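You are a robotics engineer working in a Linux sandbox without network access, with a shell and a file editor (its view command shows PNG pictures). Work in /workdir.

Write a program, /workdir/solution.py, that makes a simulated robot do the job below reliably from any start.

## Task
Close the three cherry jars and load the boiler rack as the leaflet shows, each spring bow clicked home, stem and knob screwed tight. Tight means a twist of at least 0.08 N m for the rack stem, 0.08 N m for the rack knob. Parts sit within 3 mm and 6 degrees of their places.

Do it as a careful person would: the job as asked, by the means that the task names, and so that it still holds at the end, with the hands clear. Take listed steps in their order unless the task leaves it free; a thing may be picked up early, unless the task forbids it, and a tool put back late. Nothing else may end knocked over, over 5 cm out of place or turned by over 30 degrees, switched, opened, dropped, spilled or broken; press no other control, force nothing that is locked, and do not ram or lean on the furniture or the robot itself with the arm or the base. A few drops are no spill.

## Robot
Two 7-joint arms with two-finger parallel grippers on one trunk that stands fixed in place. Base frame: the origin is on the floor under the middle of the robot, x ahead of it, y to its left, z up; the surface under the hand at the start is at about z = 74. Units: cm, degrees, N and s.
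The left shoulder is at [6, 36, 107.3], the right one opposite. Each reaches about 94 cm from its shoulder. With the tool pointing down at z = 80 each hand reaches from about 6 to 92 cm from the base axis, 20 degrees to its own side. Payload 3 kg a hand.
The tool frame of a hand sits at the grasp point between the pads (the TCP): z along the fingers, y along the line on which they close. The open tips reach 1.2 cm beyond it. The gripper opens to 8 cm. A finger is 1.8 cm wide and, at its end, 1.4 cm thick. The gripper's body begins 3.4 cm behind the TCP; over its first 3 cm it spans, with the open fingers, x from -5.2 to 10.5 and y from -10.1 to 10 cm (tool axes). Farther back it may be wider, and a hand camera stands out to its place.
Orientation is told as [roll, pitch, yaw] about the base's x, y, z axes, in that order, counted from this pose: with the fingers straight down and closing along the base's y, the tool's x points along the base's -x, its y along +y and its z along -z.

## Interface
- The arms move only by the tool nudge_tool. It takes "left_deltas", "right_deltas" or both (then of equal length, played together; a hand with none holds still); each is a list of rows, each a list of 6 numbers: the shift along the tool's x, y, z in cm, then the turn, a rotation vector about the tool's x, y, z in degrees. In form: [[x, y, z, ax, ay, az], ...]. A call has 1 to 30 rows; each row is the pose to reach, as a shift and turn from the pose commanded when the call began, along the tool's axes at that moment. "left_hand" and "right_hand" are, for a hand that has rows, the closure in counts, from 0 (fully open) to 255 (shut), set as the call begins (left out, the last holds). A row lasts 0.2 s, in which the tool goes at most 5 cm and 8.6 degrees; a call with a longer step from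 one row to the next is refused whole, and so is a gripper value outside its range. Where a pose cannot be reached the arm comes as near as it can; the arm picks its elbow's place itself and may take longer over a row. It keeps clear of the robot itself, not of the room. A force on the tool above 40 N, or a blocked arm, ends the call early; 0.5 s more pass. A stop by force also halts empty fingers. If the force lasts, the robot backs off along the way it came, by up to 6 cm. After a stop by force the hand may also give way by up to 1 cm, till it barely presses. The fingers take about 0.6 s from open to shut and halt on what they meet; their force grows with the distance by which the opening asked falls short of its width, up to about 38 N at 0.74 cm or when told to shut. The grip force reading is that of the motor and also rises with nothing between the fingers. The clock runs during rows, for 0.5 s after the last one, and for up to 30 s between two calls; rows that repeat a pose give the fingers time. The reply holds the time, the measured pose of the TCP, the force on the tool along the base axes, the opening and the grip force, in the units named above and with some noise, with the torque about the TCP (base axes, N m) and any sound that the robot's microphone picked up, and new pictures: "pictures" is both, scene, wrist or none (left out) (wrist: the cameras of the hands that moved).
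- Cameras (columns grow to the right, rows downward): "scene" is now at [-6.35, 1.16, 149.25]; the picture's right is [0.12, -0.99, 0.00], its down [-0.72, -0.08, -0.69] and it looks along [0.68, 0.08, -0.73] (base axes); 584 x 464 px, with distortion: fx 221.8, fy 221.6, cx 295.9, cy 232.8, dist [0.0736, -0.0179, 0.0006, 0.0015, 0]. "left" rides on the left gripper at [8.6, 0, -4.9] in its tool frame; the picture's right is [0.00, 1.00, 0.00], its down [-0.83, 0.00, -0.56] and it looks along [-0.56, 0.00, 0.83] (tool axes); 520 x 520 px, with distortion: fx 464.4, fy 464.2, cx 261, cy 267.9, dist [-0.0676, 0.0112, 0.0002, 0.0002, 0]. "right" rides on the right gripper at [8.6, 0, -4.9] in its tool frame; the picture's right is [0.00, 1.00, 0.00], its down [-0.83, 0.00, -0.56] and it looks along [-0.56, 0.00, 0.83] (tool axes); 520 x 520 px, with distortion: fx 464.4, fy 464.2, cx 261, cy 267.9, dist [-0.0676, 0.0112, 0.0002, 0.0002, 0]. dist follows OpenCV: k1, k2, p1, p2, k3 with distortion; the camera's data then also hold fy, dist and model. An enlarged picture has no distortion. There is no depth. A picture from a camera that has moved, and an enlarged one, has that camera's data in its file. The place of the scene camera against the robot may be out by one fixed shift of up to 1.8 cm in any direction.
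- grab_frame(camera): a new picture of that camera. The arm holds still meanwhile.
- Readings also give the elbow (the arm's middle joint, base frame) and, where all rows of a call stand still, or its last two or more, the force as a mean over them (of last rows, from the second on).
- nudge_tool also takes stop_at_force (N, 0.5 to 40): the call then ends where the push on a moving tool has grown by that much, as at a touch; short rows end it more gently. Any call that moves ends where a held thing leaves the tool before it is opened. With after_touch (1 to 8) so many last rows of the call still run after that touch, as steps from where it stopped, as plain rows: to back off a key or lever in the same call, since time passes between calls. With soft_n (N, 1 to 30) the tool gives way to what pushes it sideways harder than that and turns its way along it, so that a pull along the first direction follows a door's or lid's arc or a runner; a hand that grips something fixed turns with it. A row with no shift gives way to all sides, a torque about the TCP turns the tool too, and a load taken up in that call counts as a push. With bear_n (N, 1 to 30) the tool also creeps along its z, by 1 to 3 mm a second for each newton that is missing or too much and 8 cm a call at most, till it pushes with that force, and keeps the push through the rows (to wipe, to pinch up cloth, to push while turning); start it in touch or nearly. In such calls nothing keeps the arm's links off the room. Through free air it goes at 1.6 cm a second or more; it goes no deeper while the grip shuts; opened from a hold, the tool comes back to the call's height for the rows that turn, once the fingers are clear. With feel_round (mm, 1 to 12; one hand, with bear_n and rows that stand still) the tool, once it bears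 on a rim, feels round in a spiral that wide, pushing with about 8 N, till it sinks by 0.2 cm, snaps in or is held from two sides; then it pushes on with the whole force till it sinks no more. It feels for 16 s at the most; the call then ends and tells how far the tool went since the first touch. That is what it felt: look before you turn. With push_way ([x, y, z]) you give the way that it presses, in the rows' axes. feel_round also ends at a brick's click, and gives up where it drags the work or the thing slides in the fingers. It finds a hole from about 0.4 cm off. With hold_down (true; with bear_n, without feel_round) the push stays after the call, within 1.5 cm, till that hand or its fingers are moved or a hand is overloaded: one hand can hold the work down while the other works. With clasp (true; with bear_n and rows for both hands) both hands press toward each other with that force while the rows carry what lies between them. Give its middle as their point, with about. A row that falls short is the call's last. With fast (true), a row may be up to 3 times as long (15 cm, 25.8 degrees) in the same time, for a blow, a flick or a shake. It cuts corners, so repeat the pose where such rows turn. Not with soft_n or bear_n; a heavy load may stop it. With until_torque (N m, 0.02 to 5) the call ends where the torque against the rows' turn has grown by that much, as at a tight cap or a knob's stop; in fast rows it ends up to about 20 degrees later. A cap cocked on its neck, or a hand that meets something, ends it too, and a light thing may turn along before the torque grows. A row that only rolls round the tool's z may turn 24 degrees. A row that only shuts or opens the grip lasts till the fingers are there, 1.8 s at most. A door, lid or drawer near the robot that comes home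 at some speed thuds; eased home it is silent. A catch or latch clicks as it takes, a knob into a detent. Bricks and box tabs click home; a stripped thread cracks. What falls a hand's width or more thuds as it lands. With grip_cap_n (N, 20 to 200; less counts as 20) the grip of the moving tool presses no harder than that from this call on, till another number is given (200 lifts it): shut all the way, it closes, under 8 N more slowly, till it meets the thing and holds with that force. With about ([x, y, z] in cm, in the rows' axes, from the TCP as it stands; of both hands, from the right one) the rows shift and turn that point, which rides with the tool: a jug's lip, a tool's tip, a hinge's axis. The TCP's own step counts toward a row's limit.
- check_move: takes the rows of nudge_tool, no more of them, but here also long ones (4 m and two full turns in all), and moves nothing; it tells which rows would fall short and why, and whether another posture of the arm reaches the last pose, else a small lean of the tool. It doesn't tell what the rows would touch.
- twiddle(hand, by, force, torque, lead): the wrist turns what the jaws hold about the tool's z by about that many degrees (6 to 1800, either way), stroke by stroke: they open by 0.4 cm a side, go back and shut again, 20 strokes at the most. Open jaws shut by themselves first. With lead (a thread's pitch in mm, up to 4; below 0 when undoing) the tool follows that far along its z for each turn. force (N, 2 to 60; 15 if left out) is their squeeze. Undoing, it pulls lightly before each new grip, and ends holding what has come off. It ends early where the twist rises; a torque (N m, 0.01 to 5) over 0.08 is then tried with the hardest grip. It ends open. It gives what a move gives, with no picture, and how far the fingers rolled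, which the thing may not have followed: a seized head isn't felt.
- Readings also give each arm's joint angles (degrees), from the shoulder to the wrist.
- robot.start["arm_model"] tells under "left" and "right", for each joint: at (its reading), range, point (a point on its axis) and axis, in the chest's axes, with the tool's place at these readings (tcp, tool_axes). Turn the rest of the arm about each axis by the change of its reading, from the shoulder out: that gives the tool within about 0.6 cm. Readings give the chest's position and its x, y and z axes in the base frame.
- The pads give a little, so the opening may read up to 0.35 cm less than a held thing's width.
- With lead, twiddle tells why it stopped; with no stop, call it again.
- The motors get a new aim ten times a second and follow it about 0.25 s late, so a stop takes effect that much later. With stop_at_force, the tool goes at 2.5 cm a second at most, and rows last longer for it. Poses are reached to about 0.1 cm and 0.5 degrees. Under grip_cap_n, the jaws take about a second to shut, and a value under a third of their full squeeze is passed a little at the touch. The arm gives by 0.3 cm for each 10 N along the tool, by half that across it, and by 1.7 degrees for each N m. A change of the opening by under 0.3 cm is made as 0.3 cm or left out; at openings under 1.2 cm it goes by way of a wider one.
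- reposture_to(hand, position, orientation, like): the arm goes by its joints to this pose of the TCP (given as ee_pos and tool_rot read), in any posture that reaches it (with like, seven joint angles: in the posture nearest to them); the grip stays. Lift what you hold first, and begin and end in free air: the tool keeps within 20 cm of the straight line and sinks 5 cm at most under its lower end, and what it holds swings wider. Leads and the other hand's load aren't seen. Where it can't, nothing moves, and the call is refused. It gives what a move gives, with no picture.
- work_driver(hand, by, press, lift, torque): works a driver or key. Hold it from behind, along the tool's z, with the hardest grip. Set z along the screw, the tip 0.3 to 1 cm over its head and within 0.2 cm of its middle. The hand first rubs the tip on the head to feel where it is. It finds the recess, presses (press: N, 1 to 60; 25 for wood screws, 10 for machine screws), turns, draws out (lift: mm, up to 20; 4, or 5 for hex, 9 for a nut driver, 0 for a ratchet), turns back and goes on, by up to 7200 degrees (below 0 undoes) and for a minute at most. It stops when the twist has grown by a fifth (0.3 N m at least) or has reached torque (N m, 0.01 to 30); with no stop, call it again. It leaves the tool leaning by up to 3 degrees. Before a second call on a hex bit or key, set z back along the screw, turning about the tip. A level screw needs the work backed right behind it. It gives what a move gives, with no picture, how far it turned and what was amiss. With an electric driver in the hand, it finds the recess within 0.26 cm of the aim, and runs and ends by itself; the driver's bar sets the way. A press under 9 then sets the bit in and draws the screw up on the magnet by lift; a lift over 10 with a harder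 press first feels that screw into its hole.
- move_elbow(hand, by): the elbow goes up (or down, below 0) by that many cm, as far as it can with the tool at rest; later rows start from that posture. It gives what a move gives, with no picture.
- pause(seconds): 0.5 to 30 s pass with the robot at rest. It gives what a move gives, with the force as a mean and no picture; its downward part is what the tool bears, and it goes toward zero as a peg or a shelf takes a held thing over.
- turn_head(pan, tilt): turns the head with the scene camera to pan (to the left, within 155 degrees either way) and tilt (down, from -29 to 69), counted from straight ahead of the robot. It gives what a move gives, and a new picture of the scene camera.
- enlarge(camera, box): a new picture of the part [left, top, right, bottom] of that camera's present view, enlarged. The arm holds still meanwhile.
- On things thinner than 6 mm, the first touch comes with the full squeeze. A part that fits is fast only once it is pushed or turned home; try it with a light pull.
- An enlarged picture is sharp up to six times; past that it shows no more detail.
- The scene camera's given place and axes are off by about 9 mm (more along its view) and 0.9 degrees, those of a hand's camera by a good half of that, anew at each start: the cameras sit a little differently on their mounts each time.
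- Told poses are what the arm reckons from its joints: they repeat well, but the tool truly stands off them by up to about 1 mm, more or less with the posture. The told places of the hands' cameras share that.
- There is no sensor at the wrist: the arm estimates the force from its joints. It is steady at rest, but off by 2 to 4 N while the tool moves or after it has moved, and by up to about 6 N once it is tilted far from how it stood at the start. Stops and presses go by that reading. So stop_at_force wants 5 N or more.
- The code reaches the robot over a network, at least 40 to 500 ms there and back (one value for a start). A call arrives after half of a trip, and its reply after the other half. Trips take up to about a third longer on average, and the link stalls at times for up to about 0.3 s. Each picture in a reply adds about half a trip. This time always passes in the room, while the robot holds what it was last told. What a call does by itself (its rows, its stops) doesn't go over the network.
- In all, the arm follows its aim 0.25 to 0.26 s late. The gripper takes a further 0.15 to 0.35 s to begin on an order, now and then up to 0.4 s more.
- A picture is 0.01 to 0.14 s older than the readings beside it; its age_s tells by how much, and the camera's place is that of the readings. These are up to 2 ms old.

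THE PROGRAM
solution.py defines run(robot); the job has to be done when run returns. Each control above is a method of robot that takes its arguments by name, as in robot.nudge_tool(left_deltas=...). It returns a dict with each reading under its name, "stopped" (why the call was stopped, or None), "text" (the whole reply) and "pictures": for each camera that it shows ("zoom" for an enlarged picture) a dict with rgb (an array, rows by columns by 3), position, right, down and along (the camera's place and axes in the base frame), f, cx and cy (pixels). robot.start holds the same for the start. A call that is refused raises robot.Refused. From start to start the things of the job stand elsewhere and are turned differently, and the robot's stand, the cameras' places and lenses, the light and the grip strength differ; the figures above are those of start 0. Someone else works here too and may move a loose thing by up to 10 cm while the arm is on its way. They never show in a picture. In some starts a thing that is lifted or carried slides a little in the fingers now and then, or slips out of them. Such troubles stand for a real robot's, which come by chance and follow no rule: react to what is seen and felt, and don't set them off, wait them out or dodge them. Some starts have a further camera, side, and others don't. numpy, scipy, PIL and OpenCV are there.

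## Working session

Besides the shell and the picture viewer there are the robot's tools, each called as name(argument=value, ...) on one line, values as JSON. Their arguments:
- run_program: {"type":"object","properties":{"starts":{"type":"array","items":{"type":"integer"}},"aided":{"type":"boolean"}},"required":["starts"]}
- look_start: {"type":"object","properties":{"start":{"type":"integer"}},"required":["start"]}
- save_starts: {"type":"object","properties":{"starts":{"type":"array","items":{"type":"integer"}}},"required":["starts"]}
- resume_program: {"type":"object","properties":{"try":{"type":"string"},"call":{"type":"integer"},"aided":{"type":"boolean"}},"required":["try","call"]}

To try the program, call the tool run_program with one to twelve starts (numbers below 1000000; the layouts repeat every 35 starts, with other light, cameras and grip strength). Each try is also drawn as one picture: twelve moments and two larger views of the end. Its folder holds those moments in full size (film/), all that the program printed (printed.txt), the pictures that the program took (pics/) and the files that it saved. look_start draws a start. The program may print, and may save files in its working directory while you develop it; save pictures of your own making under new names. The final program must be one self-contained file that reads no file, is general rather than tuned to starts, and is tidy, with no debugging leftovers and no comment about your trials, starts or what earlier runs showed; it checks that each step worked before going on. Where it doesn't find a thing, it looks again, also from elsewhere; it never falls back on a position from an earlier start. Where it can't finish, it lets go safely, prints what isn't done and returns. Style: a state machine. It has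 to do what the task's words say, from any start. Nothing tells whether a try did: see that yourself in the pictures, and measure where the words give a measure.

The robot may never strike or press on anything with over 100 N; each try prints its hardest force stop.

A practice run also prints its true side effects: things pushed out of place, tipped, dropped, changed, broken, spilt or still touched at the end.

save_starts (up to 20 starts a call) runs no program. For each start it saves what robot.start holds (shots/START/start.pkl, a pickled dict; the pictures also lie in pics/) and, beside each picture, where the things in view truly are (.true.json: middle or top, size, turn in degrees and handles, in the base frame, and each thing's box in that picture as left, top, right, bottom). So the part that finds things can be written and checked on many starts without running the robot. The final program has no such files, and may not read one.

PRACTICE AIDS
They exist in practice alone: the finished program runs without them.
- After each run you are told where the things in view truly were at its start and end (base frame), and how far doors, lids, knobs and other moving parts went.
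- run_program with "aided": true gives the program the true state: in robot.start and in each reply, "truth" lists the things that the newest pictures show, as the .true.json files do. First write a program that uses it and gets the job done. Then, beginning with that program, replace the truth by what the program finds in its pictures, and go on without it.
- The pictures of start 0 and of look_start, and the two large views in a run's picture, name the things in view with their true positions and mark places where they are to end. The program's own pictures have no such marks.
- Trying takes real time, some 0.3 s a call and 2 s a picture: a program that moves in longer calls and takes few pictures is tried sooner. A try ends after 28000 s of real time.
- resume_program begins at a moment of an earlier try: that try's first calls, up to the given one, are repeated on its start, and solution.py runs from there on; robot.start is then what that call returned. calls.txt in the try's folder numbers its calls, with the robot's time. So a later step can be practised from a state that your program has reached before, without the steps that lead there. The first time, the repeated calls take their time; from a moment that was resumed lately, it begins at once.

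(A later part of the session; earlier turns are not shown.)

run_program(starts=[0], aided=true)

```text
start 0: the program ran to its end; ended at 12 s after 16 calls; force stops 0; side effects: none; picture: runs/003_start0/film.png
truly, at the start (base frame, cm): boiler rack middle [57.9, 3.7, 76.3], turned 179.0 degrees; cherry jar middle [42.1, 38.7, 78.1], turned -177.0 degrees; rubber ring middle [47.9, -14.9, 76.5], turned 175.0 degrees; glass lid middle [56.8, -15.7, 77.0], turned -95.0 degrees; cherry jar middle [41.5, 15.7, 78.1], turned -62.0 degrees; rubber ring middle [47.2, -23.4, 76.5], turned 175.0 degrees; glass lid middle [56.1, -24.1, 77.0], turned -95.0 degrees; cherry jar middle [53.3, 35.5, 78.1], turned -82.0 degrees; rubber ring middle [46.5, -31.9, 76.5], turned 175.0 degrees; glass lid middle [55.4, -32.6, 77.0], turned -95.0 degrees; boiler thermometer middle [72.4, 37.5, 84.2], turned -119.0 degrees; spring bow middle [71.2, -37.6, 74.6], turned 117.0 degrees; spring bow middle [74.9, -2.1, 74.6], turned -107.0 degrees; spring bow middle [77.6, -26.1, 74.6], turned 42.0 degrees; rack stem middle [65.6, 25.3, 83.1], turned -119.0 degrees; rack knob middle [69.0, 31.4, 78.1], turned -119.0 degrees
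truly, at the end (base frame, cm): boiler rack middle [57.9, 3.7, 76.3], turned 179.0 degrees; cherry jar middle [42.1, 38.7, 78.1], turned -177.0 degrees; rubber ring middle [47.9, -14.9, 76.5], turned 175.0 degrees; glass lid middle [56.8, -15.7, 77.0], turned -95.0 degrees; cherry jar middle [41.5, 15.7, 78.1], turned -62.0 degrees; rubber ring middle [47.2, -23.4, 76.5], turned 175.0 degrees; glass lid middle [56.1, -24.1, 77.0], turned -95.0 degrees; cherry jar middle [53.3, 35.5, 78.1], turned -82.0 degrees; rubber ring middle [46.5, -31.9, 76.5], turned 175.0 degrees; glass lid middle [55.4, -32.6, 77.0], turned -95.0 degrees; boiler thermometer middle [72.4, 37.5, 84.2], turned -119.0 degrees; spring bow middle [71.2, -37.6, 74.6], turned 117.0 degrees; spring bow middle [74.9, -2.1, 74.6], turned -107.0 degrees; spring bow middle [77.6, -26.1, 74.6], turned 42.0 degrees; rack stem middle [65.6, 25.3, 83.1], turned -119.0 degrees; rack knob middle [69.0, 31.4, 78.1], turned -119.0 degrees
left [45, 45, 115] [0, 0, 0] [45.08, 44.91, 114.97] [0.0, 0.0, 0.0] None
right [45, -45, 115] [0, 0, 0] [44.94, -44.95, 114.95] [0.2, -0.2, 0.0] None
taken
5.20 times; it has an f, cx and cy of its own
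{'position': array([ -6.35,   1.17, 149.25]), 'right': array([ 0.115 , -0.9934,  0.    ]), 'down': array([-0.7214, -0.0836, -0.6875]), 'along': array([ 0.6829,  0.079 , -0.7262]), 'f': 1153.4, 'cx': 245.3, 'cy': 502.5, 'age_s': 0.014} (462, 584, 3)
left [62, 10, 108] [0, -20, 0] [61.95, 10.16, 108.06] [0.1, -19.9, 0.2] None
left [45, 3, 100] [0, 0, 0] [45.01, 2.99, 99.97] [-0.1, -0.3, 0.1] None
{'position': array([ 36.35,   2.93, 104.87]), 'right': array([ 2.0e-04,  1.0e+00, -1.4e-03]), 'down': array([8.245e-01, 6.000e-04, 5.659e-01]), 'along': array([ 0.5659, -0.0013, -0.8245]), 'f': 741.9, 'cx': 261.6, 'cy': 273.1, 'age_s': 0.045} (520, 520, 3)
```

```bash
cd /workdir; ls -R runs/003_start0; cat runs/003_start0/calls.txt
```

```text
runs/003_start0:
calls.txt
film
film.png
pics
printed.txt
solution.py

runs/003_start0/film:
00_0s.png
01_0s.png
02_5s.png
03_5s.png
04_5s.png
05_5s.png
06_12s.png
07_12s.png
08_12s.png
09_12s.png
10_12s.png
11_12s.png

runs/003_start0/pics:
000_left.json
000_left.png
000_right.json
000_right.png
000_scene.json
000_scene.png
003_scene.json
003_scene.png
004_zoom.json
004_zoom.png
005_zoom.json
005_zoom.png
006_zoom.json
006_zoom.png
007_zoom.json
007_zoom.png
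009_left.json
009_left.png
010_zoom.json
010_zoom.png
011_zoom.json
011_zoom.png
012_zoom.json
012_zoom.png
013_zoom.json
013_zoom.png
016_left.json
016_left.png
017_zoom.json
017_zoom.png
1 3.1 s nudge_tool
2 4.9 s nudge_tool
3 4.9 s grab_frame
4 5.1 s enlarge
5 5.2 s enlarge
6 5.4 s enlarge
7 5.5 s enlarge
8 8.7 s nudge_tool
9 8.7 s grab_frame
10 8.8 s enlarge
11 9.0 s enlarge
12 9.1 s enlarge
13 9.2 s enlarge
14 11.7 s nudge_tool
15 11.8 s grab_frame
16 11.9 s enlarge
```

View /workdir/runs/003_start0/film.png

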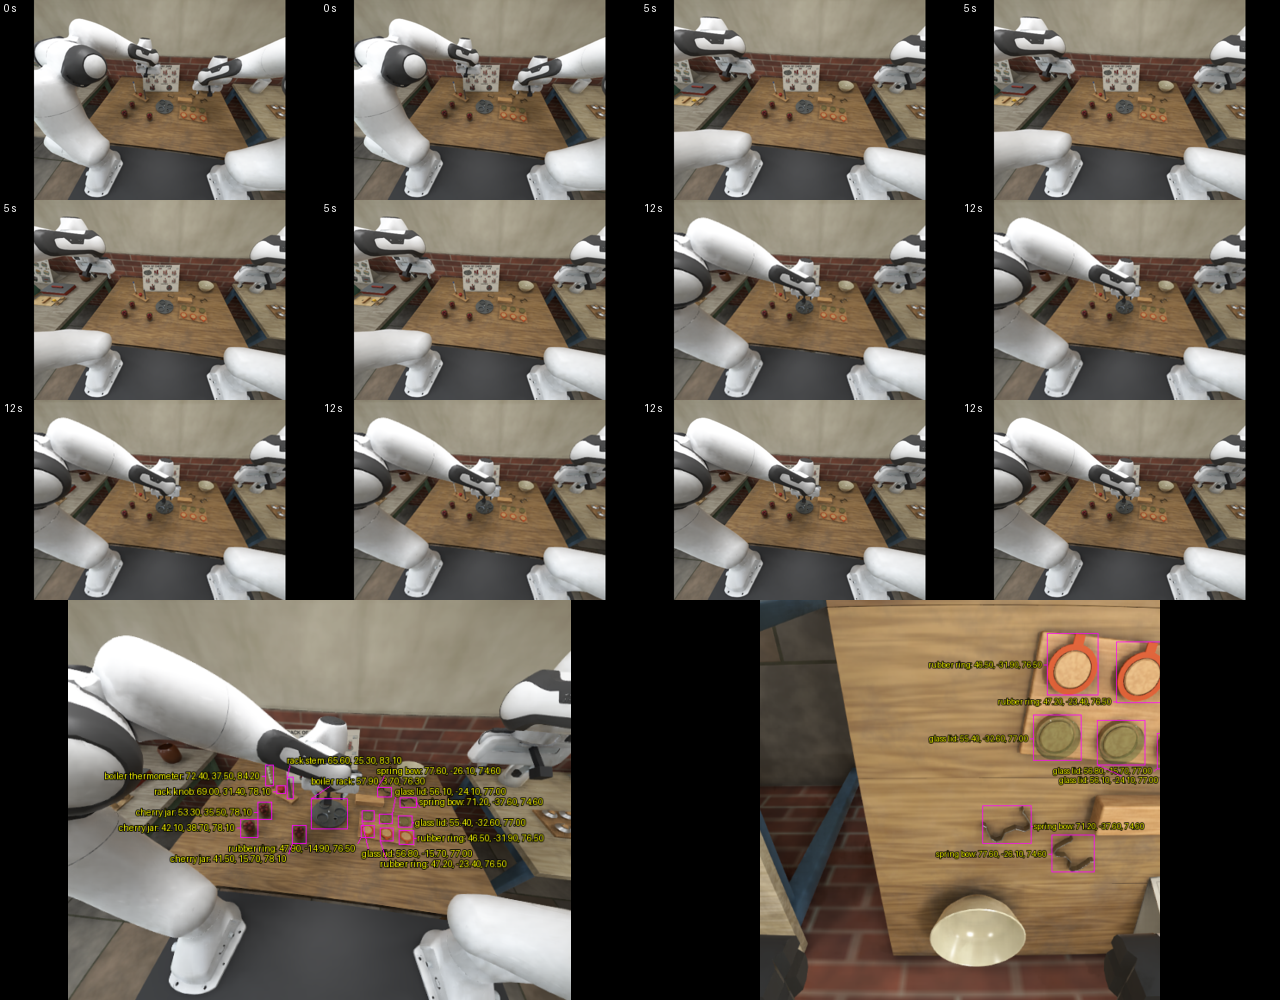

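View /workdir/runs/003_start0/pics/004_zoom.png

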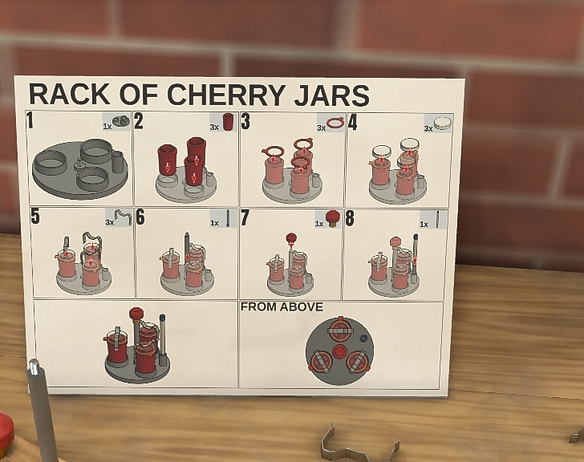

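View /workdir/runs/003_start0/pics/009_left.png

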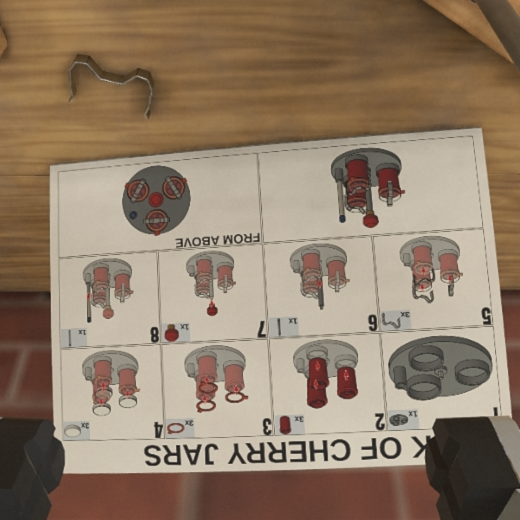

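View /workdir/runs/003_start0/pics/005_zoom.png

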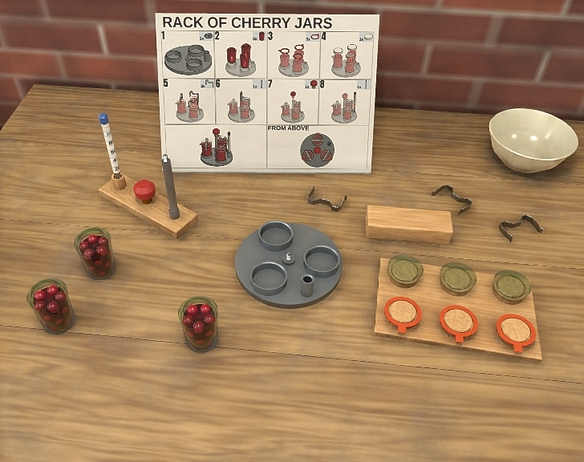

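View /workdir/runs/003_start0/pics/016_left.png

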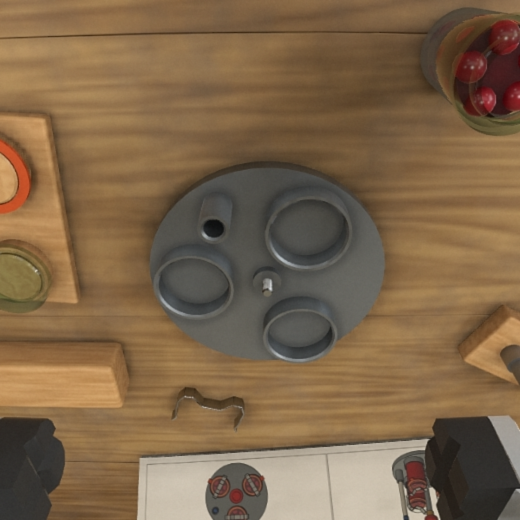

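```bash
cd /workdir; cat > dev/explore_base.py <<'E'
import numpy as np, cv2
from scipy.spatial.transform import Rotation as Rot
R0=np.diag([-1.,1,-1])
def rot(rpy): return Rot.from_euler('xyz',rpy,degrees=True).as_matrix()@R0
CAMP=np.array([8.6,0,-4.9]); CAMA=np.array([-0.5627,0,0.8266])
def project(pic,P):
    d=np.asarray(P,float)-pic['position']
    x=d@pic['right']/(d@pic['along']); y=d@pic['down']/(d@pic['along'])
    if 'dist' in pic:
        k1,k2,p1,p2,k3=pic['dist']; r2=x*x+y*y; g=1+k1*r2+k2*r2*r2
        x,y=x*g+2*p1*x*y+p2*(r2+2*x*x),y*g+p1*(r2+2*y*y)+2*p2*x*y
    return np.array([pic['cx']+pic['f']*x,pic['cy']+pic.get('fy',pic['f'])*y])
class A:
    def __init__(s,robot): s.r=robot; s.last=robot.start
    def pose(s,h): return np.array(s.last[h+'_ee_pos']),rot(s.last[h+'_tool_rot'])
    def go(s,h,p,rpy,**k):
        R1=rot(rpy) if len(np.shape(rpy))==1 else rpy
        for it in range(6):
            p0,Rr=s.pose(h)
            d=Rr.T@(np.array(p)-p0); w=Rot.from_matrix(Rr.T@R1).as_rotvec(degrees=True)
            n=int(max(np.ceil(np.linalg.norm(d)/4.5),np.ceil(np.linalg.norm(w)/8),1))
            rows=[list(np.r_[d,w]*(i+1)/n) for i in range(min(n,30))]
            s.last=s.r.nudge_tool(**{h+'_deltas':rows},**k)
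            if n<=30: break
        print(h,np.round(p,2),s.last[h+'_ee_pos'],s.last[h+'_tool_rot'],s.last['stopped'])
    def zoom(s,cam,P,size):
        pic=s.r.grab_frame(camera=cam)['pictures'][cam]
        c=project(pic,P); d=np.linalg.norm(np.array(P)-pic['position']); h=size/2*pic['f']/d
        H,W=pic['rgb'].shape[:2]
        b=[max(0,c[0]-h),max(0,c[1]-h),min(W,c[0]+h),min(H,c[1]+h)]
        return s.r.enlarge(camera=cam,box=[int(round(v)) for v in b])
    def view(s,h,P,dist,rpy,size):
        R=rot(rpy); p=np.array(P)-R@CAMA*dist-R@CAMP
        s.go(h,p,rpy); return s.zoom(h,P,size)
E
cat dev/explore_base.py > solution.py; cat >> solution.py <<'E'
def run(robot):
    a=A(robot)
    a.go('right',[45,-45,115],[0,0,0])
    a.go('left',[62,10,108],[0,-20,0])
    for b in ([370,320,500,450],[260,320,390,450],[150,325,280,455],[45,330,175,460],[370,215,500,345],[260,225,390,355],[150,230,280,360],[45,235,175,365],[310,130,430,250],[105,150,205,250]):
        robot.enlarge(camera='left',box=b)
    a.go('left',[50,15,108],[0,0,0])
    a.view('left',[57.9,3.7,76],30,[0,34,0],21)
    a.view('left',[57.9,3.7,76],30,[0,-20,0],21)
    a.zoom('left',[57.9,3.7,76.5],6)
    a.view('left',[41.5,15.7,78],30,[0,-20,0],12) 
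    a.view('left',[41.5,15.7,82],25,[0,34,0],8) 
    a.view('left',[69,31.4,83],35,[0,-20,-50],22)
    a.zoom('left',[69,31.4,78],7)
    a.zoom('left',[65.6,25.3,89],6)
    a.zoom('left',[65.6,25.3,77],6)
    a.zoom('left',[72.4,37.5,91],6)
    a.zoom('left',[72.4,37.5,78],7)
    a.go('left',[45,45,115],[0,0,0])
    a.view('right',[47.2,-23.4,76.5],25,[0,34,0],10)
    a.view('right',[56.1,-24.1,77],25,[0,34,0],10)
    a.view('right',[71.2,-37.6,74.6],25,[0,34,0],10)
    a.view('right',[71.2,-37.6,74.6],25,[0,-15,0],10)
    a.view('right',[56.1,-24.1,77],28,[0,-25,0],10)
    a.zoom('right',[47.2,-23.4,76.5],10)
E
```

```text
(no output)
```

run_program(starts=[0], aided=true)

```text
start 0: the program ran to its end; ended at 32 s after 58 calls; force stops 0; side effects: none; picture: runs/004_start0/film.png
truly, at the start (base frame, cm): boiler rack middle [57.9, 3.7, 76.3], turned 179.0 degrees; cherry jar middle [42.1, 38.7, 78.1], turned -177.0 degrees; rubber ring middle [47.9, -14.9, 76.5], turned 175.0 degrees; glass lid middle [56.8, -15.7, 77.0], turned -95.0 degrees; cherry jar middle [41.5, 15.7, 78.1], turned -62.0 degrees; rubber ring middle [47.2, -23.4, 76.5], turned 175.0 degrees; glass lid middle [56.1, -24.1, 77.0], turned -95.0 degrees; cherry jar middle [53.3, 35.5, 78.1], turned -82.0 degrees; rubber ring middle [46.5, -31.9, 76.5], turned 175.0 degrees; glass lid middle [55.4, -32.6, 77.0], turned -95.0 degrees; boiler thermometer middle [72.4, 37.5, 84.2], turned -119.0 degrees; spring bow middle [71.2, -37.6, 74.6], turned 117.0 degrees; spring bow middle [74.9, -2.1, 74.6], turned -107.0 degrees; spring bow middle [77.6, -26.1, 74.6], turned 42.0 degrees; rack stem middle [65.6, 25.3, 83.1], turned -119.0 degrees; rack knob middle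 [69.0, 31.4, 78.1], turned -119.0 degrees
truly, at the end (base frame, cm): boiler rack middle [57.9, 3.7, 76.3], turned 179.0 degrees; cherry jar middle [42.1, 38.7, 78.1], turned -177.0 degrees; rubber ring middle [47.9, -14.9, 76.5], turned 175.0 degrees; glass lid middle [56.8, -15.7, 77.0], turned -95.0 degrees; cherry jar middle [41.5, 15.7, 78.1], turned -62.0 degrees; rubber ring middle [47.2, -23.4, 76.5], turned 175.0 degrees; glass lid middle [56.1, -24.1, 77.0], turned -95.0 degrees; cherry jar middle [53.3, 35.5, 78.1], turned -82.0 degrees; rubber ring middle [46.5, -31.9, 76.5], turned 175.0 degrees; glass lid middle [55.4, -32.6, 77.0], turned -95.0 degrees; boiler thermometer middle [72.4, 37.5, 84.2], turned -119.0 degrees; spring bow middle [71.2, -37.6, 74.6], turned 117.0 degrees; spring bow middle [74.9, -2.1, 74.6], turned -107.0 degrees; spring bow middle [77.6, -26.1, 74.6], turned 42.0 degrees; rack stem middle [65.6, 25.3, 83.1], turned -119.0 degrees; rack knob middle [69.0, 31.4, 78.1], turned -119.0 degrees
right [ 45 -45 115] [44.93, -44.94, 114.95] [0.2, -0.2, 0.0] None
left [ 62  10 108] [61.94, 9.96, 107.96] [0.2, -20.1, 0.0] None
left [ 50  15 108] [50.04, 15.05, 108.04] [-0.4, -0.1, -0.1] None
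left [62.16  3.7  97.13] [62.09, 3.74, 97.18] [0.1, 34.1, -0.1] None
left [43.31  3.7  91.87] [43.29, 3.73, 91.79] [-0.1, -20.3, 0.3] None
left [26.91 15.7  93.87] [28.26, 14.78, 93.83] [0.2, -19.7, 0.0] None
left [45.78 15.7  98.13] [45.74, 15.65, 98.07] [-0.2, 34.2, -0.1] None
left [ 57.02  45.68 101.79] [57.02, 45.63, 101.96] [0.3, -20.2, -50.2] None
left [ 45  45 115] [45.1, 44.99, 115.05] [0.2, -0.1, 0.2] None
right [ 51.48 -23.4   92.63] [51.51, -23.33, 92.64] [-0.3, 34.3, -0.1] None
right [ 60.38 -24.1   93.13] [60.41, -24.24, 93.21] [0.4, 33.8, 0.2] None
right [ 75.48 -37.6   90.73] [73.46, -35.88, 91.02] [-0.1, 33.9, 0.0] None
right [ 61.84 -37.6   88.41] [61.84, -37.57, 88.43] [0.3, -15.0, -0.2] None
right [ 41.9  -24.1   90.51] [41.92, -24.11, 90.44] [-0.4, -25.0, 0.1] None
```

```bash
cd /workdir; cat > dev/mont.py <<'E'
import sys,cv2,numpy as np,glob,os
def mont(files,out,cols=3,size=520,rot=False):
    ims=[]
    for f in files:
        im=cv2.imread(f) if isinstance(f,str) else f
        if rot: im=im[::-1,::-1]
        s=size/max(im.shape[:2]); im=cv2.resize(im,None,fx=s,fy=s,interpolation=cv2.INTER_AREA if s<1 else cv2.INTER_CUBIC)
        c=np.zeros((size,size,3),np.uint8); c[:im.shape[0],:im.shape[1]]=im[:size,:size]
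        if isinstance(f,str): cv2.putText(c,os.path.basename(f)[:-4],(3,14),0,0.45,(0,255,255),1)
        ims.append(c)
    while len(ims)%cols: ims.append(np.zeros_like(ims[0]))
    cv2.imwrite(out,np.vstack([np.hstack(ims[i:i+cols]) for i in range(0,len(ims),cols)]))
if __name__=='__main__':
    a=sys.argv[1:]
    mont(a[4:],a[0],int(a[1]),int(a[2]),bool(int(a[3])))
E
ls runs/004_start0/pics/*zoom.png | xargs -n1 basename | tr '\n' ' '
P=runs/004_start0/pics; Z=($(ls $P/*zoom.png))
python3 dev/mont.py /tmp/m1.png 3 520 1 ${Z[@]:0:6}; python3 dev/mont.py /tmp/m2.png 2 700 1 ${Z[@]:6:4};python3 dev/mont.py /tmp/m3.png 3 520 1 ${Z[@]:10:6};python3 dev/mont.py /tmp/m4.png 3 520 1 ${Z[@]:16:6};python3 dev/mont.py /tmp/m5.png 3 520 1 ${Z[@]:22:6}
```

```text
003_zoom.png 004_zoom.png 005_zoom.png 006_zoom.png 007_zoom.png 008_zoom.png 009_zoom.png 010_zoom.png 011_zoom.png 012_zoom.png 017_zoom.png 020_zoom.png 022_zoom.png 026_zoom.png 029_zoom.png 033_zoom.png 035_zoom.png 037_zoom.png 039_zoom.png 041_zoom.png 043_zoom.png 048_zoom.png 051_zoom.png 054_zoom.png 058_zoom.png 061_zoom.png 063_zoom.png 
```

View /tmp/m1.png

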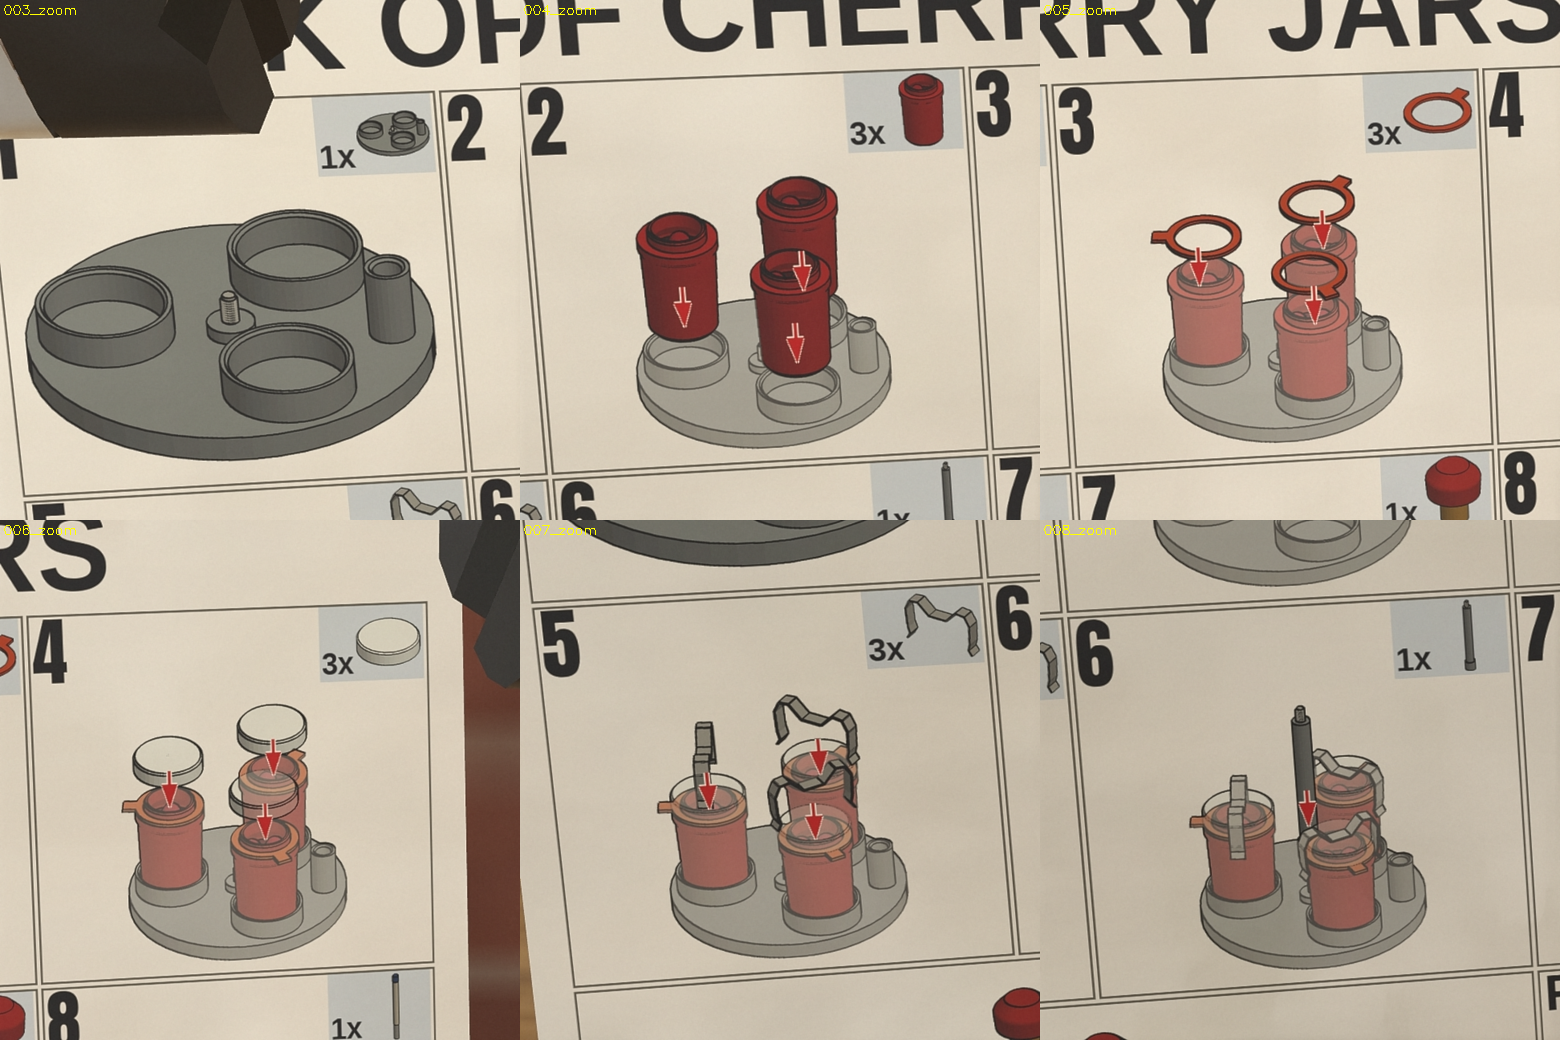

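View /tmp/m2.png

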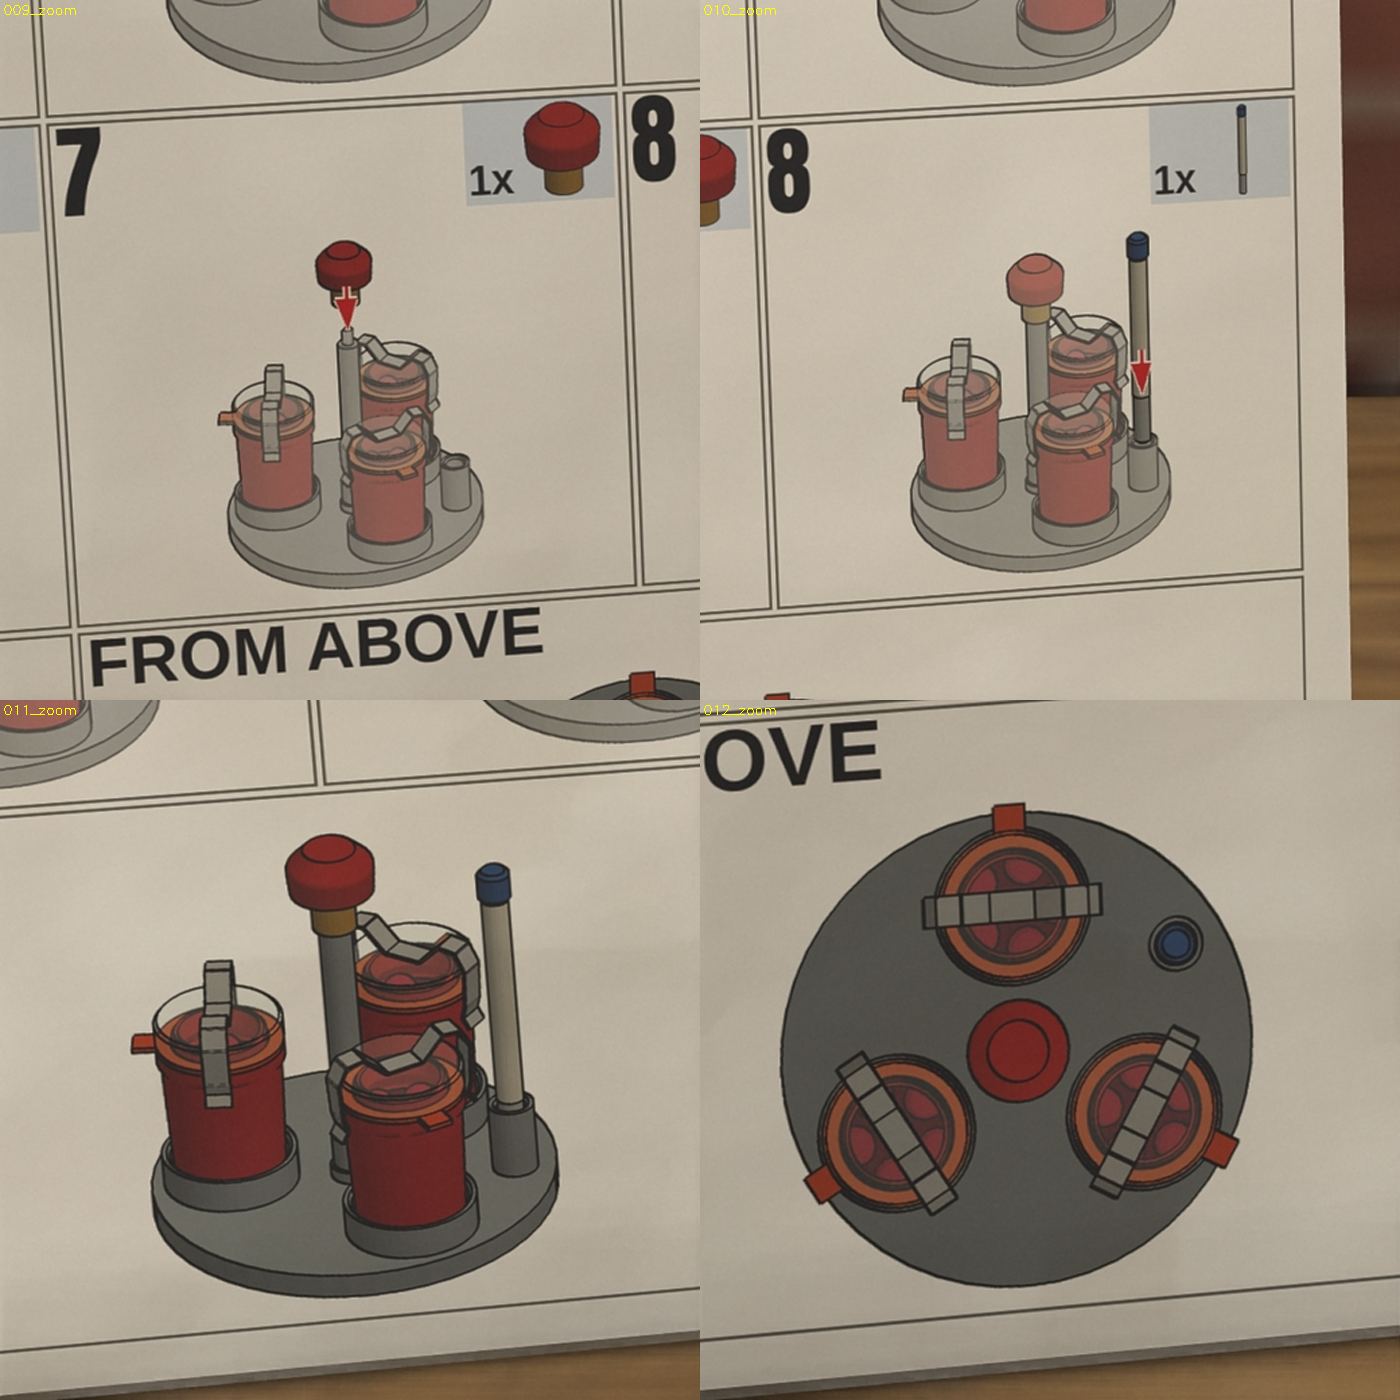

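View /tmp/m3.png

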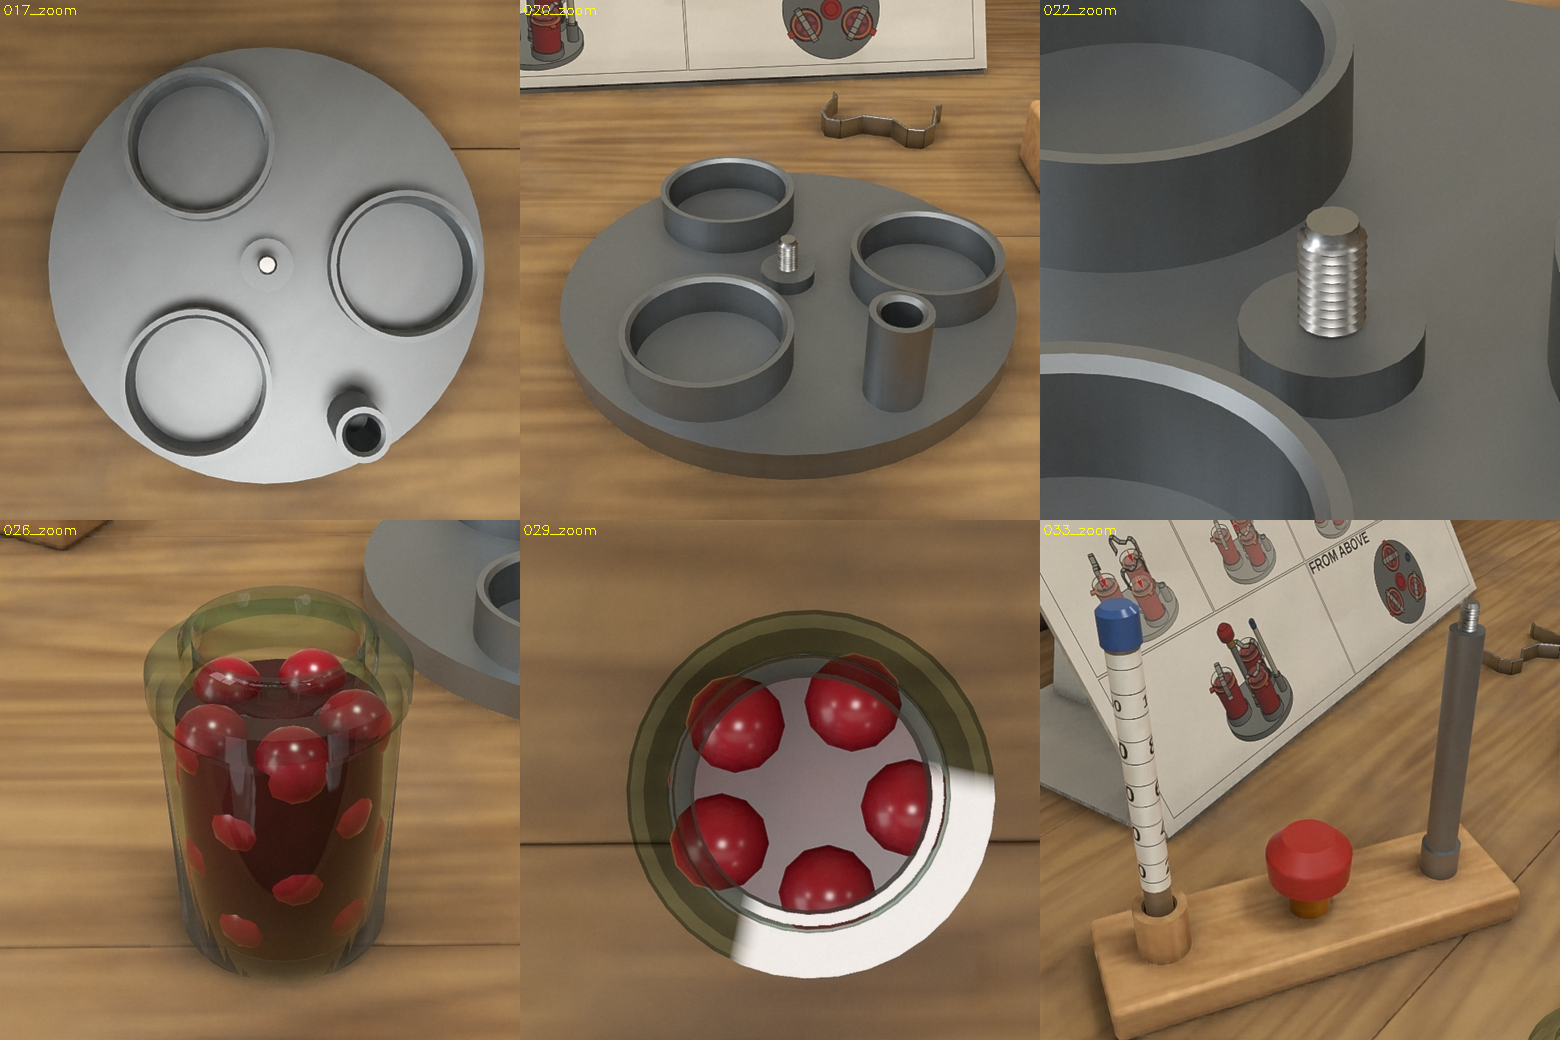

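View /tmp/m4.png

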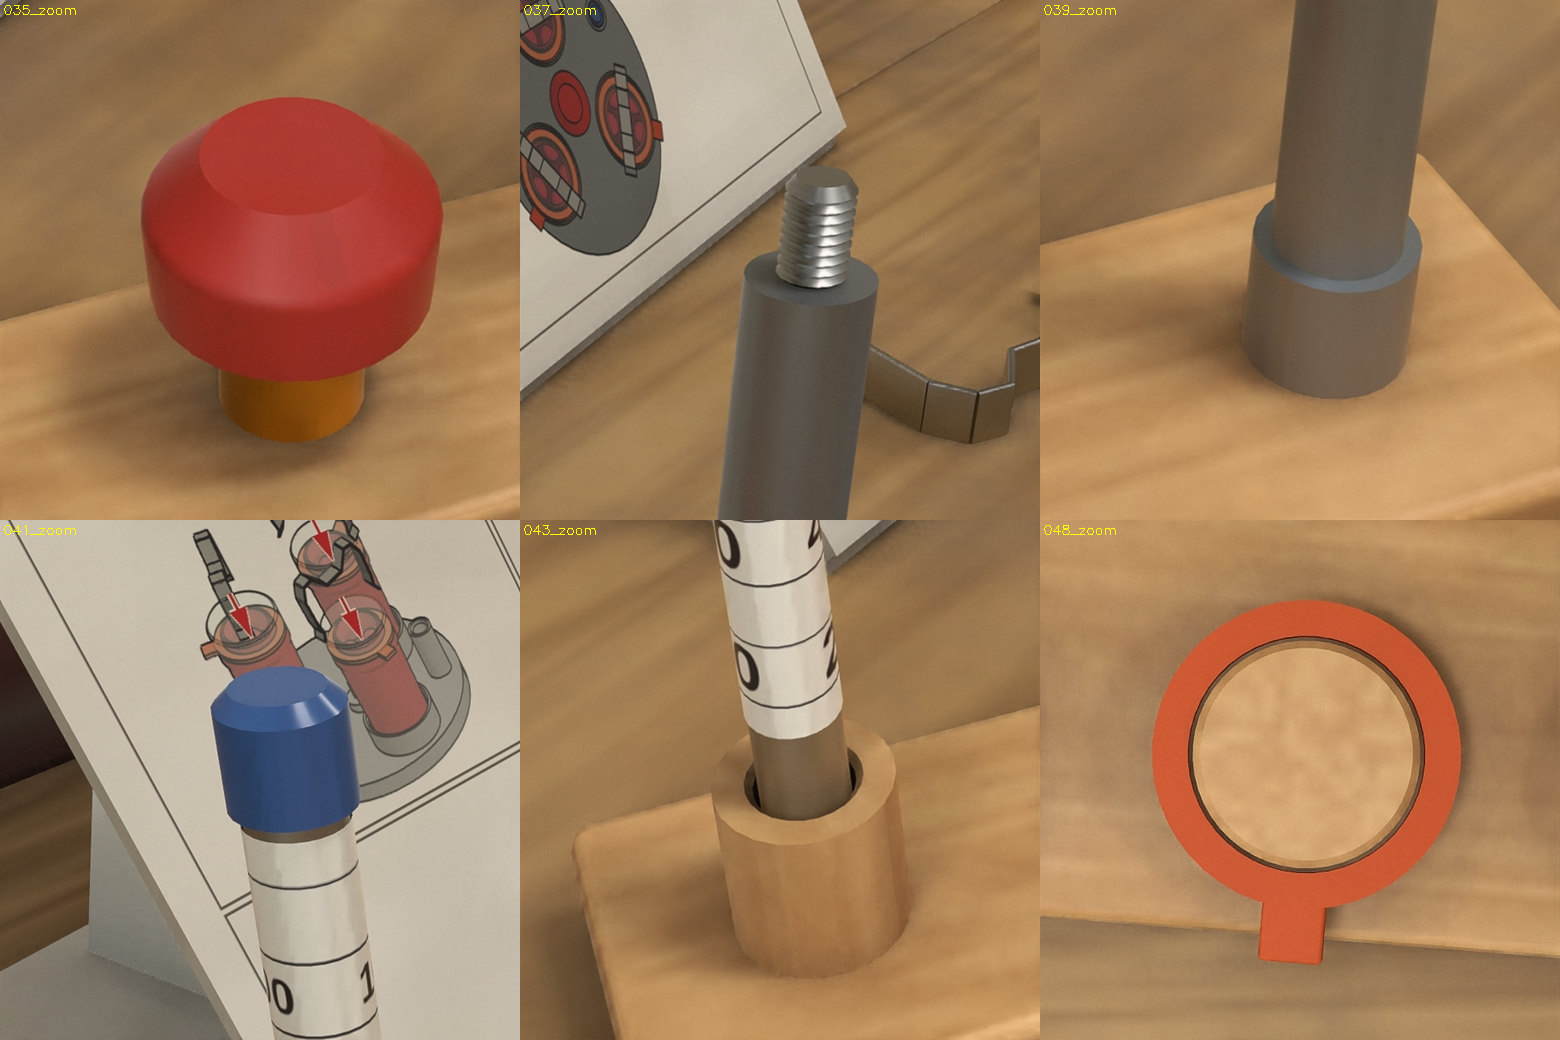

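View /tmp/m5.png

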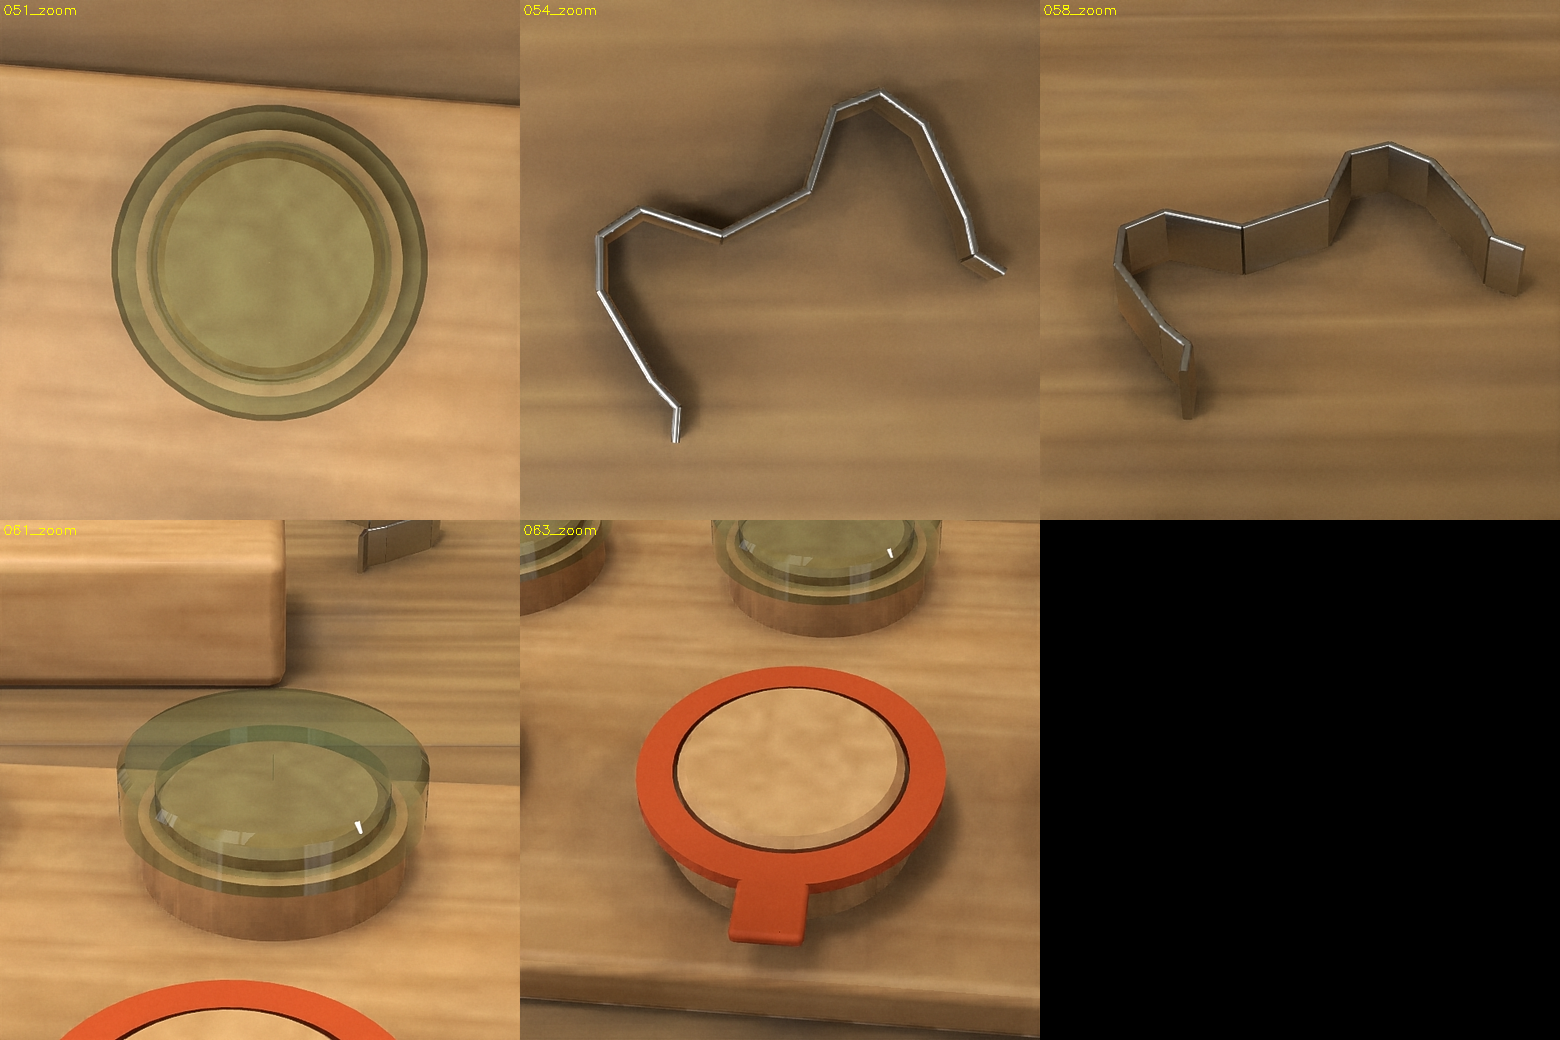

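```bash
cd /workdir
cat dev/explore_base.py > solution.py; cat >> solution.py <<'E'
import pickle,time
def run(robot):
    a=A(robot)
    print(robot.start['truth'][:2] if isinstance(robot.start['truth'],list) else robot.start['truth'])
    print([m for m in dir(robot)])
    a.go('right',[50,-45,110],[0,0,0])
    a.go('left',[55,5,110],[0,0,0])
    print(a.last['text']); print(a.last.keys())
    a.view('right',[55,5,118],42,[90,0,0] if 0 else list(Rot.from_matrix(Rot.from_euler('z',90,degrees=True).as_matrix()@Rot.from_euler('y',-56,degrees=True).as_matrix()).as_euler('xyz',degrees=True)),30)
    a.zoom('right',[55,5,112],10)
    a.go('left',[55,5,110],[0,0,-90])
    a.zoom('right',[55,5,118],30)
    a.zoom('right',[55,5,112],12)
    a.go('left',[55,5,110],[0,0,-90],left_hand=255)
    robot.pause(seconds=1)
    a.zoom('right',[55,5,112],10)
    a.go('left',[55,5,110],[0,0,-45])
    a.zoom('right',[55,5,118],30)
    a.go('left',[55,5,110],[0,0,0],left_hand=0)
    for i in range(6):
        r=robot.nudge_tool(left_deltas=[[0.03,0,0,0,0,0]]); print(r['t'],r['left_ee_pos'],r['left_tool_rot'],r['left_ft_force'])
    for i in range(6):
        r=robot.nudge_tool(left_deltas=[[-0.03,0,0,0,0.1,0]]); print(r['t'],r['left_ee_pos'],r['left_tool_rot'],r['left_ft_force'])
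    for i in range(3):
        r=robot.pause(seconds=0.5); print(r['t'],r['left_ee_pos'],r['left_tool_rot'],r['left_ft_force'])
    print(r['text'])
    a.last=r
    for tgt in ([60,10,100],[45,20,105],[70,20,95]):
        for k in range(4): a.go('left',tgt,[0,0,20])
    r=robot.check_move(left_deltas=[[-30,0,10,0,0,0]]); print(r)
    for c in (20,60,100,140,180,220,240):
        r=robot.nudge_tool(left_deltas=[[0]*6],left_hand=c); print(c,r['t'],r['left_width'],r['left_finger_force'])
E
```

```text
(no output)
```

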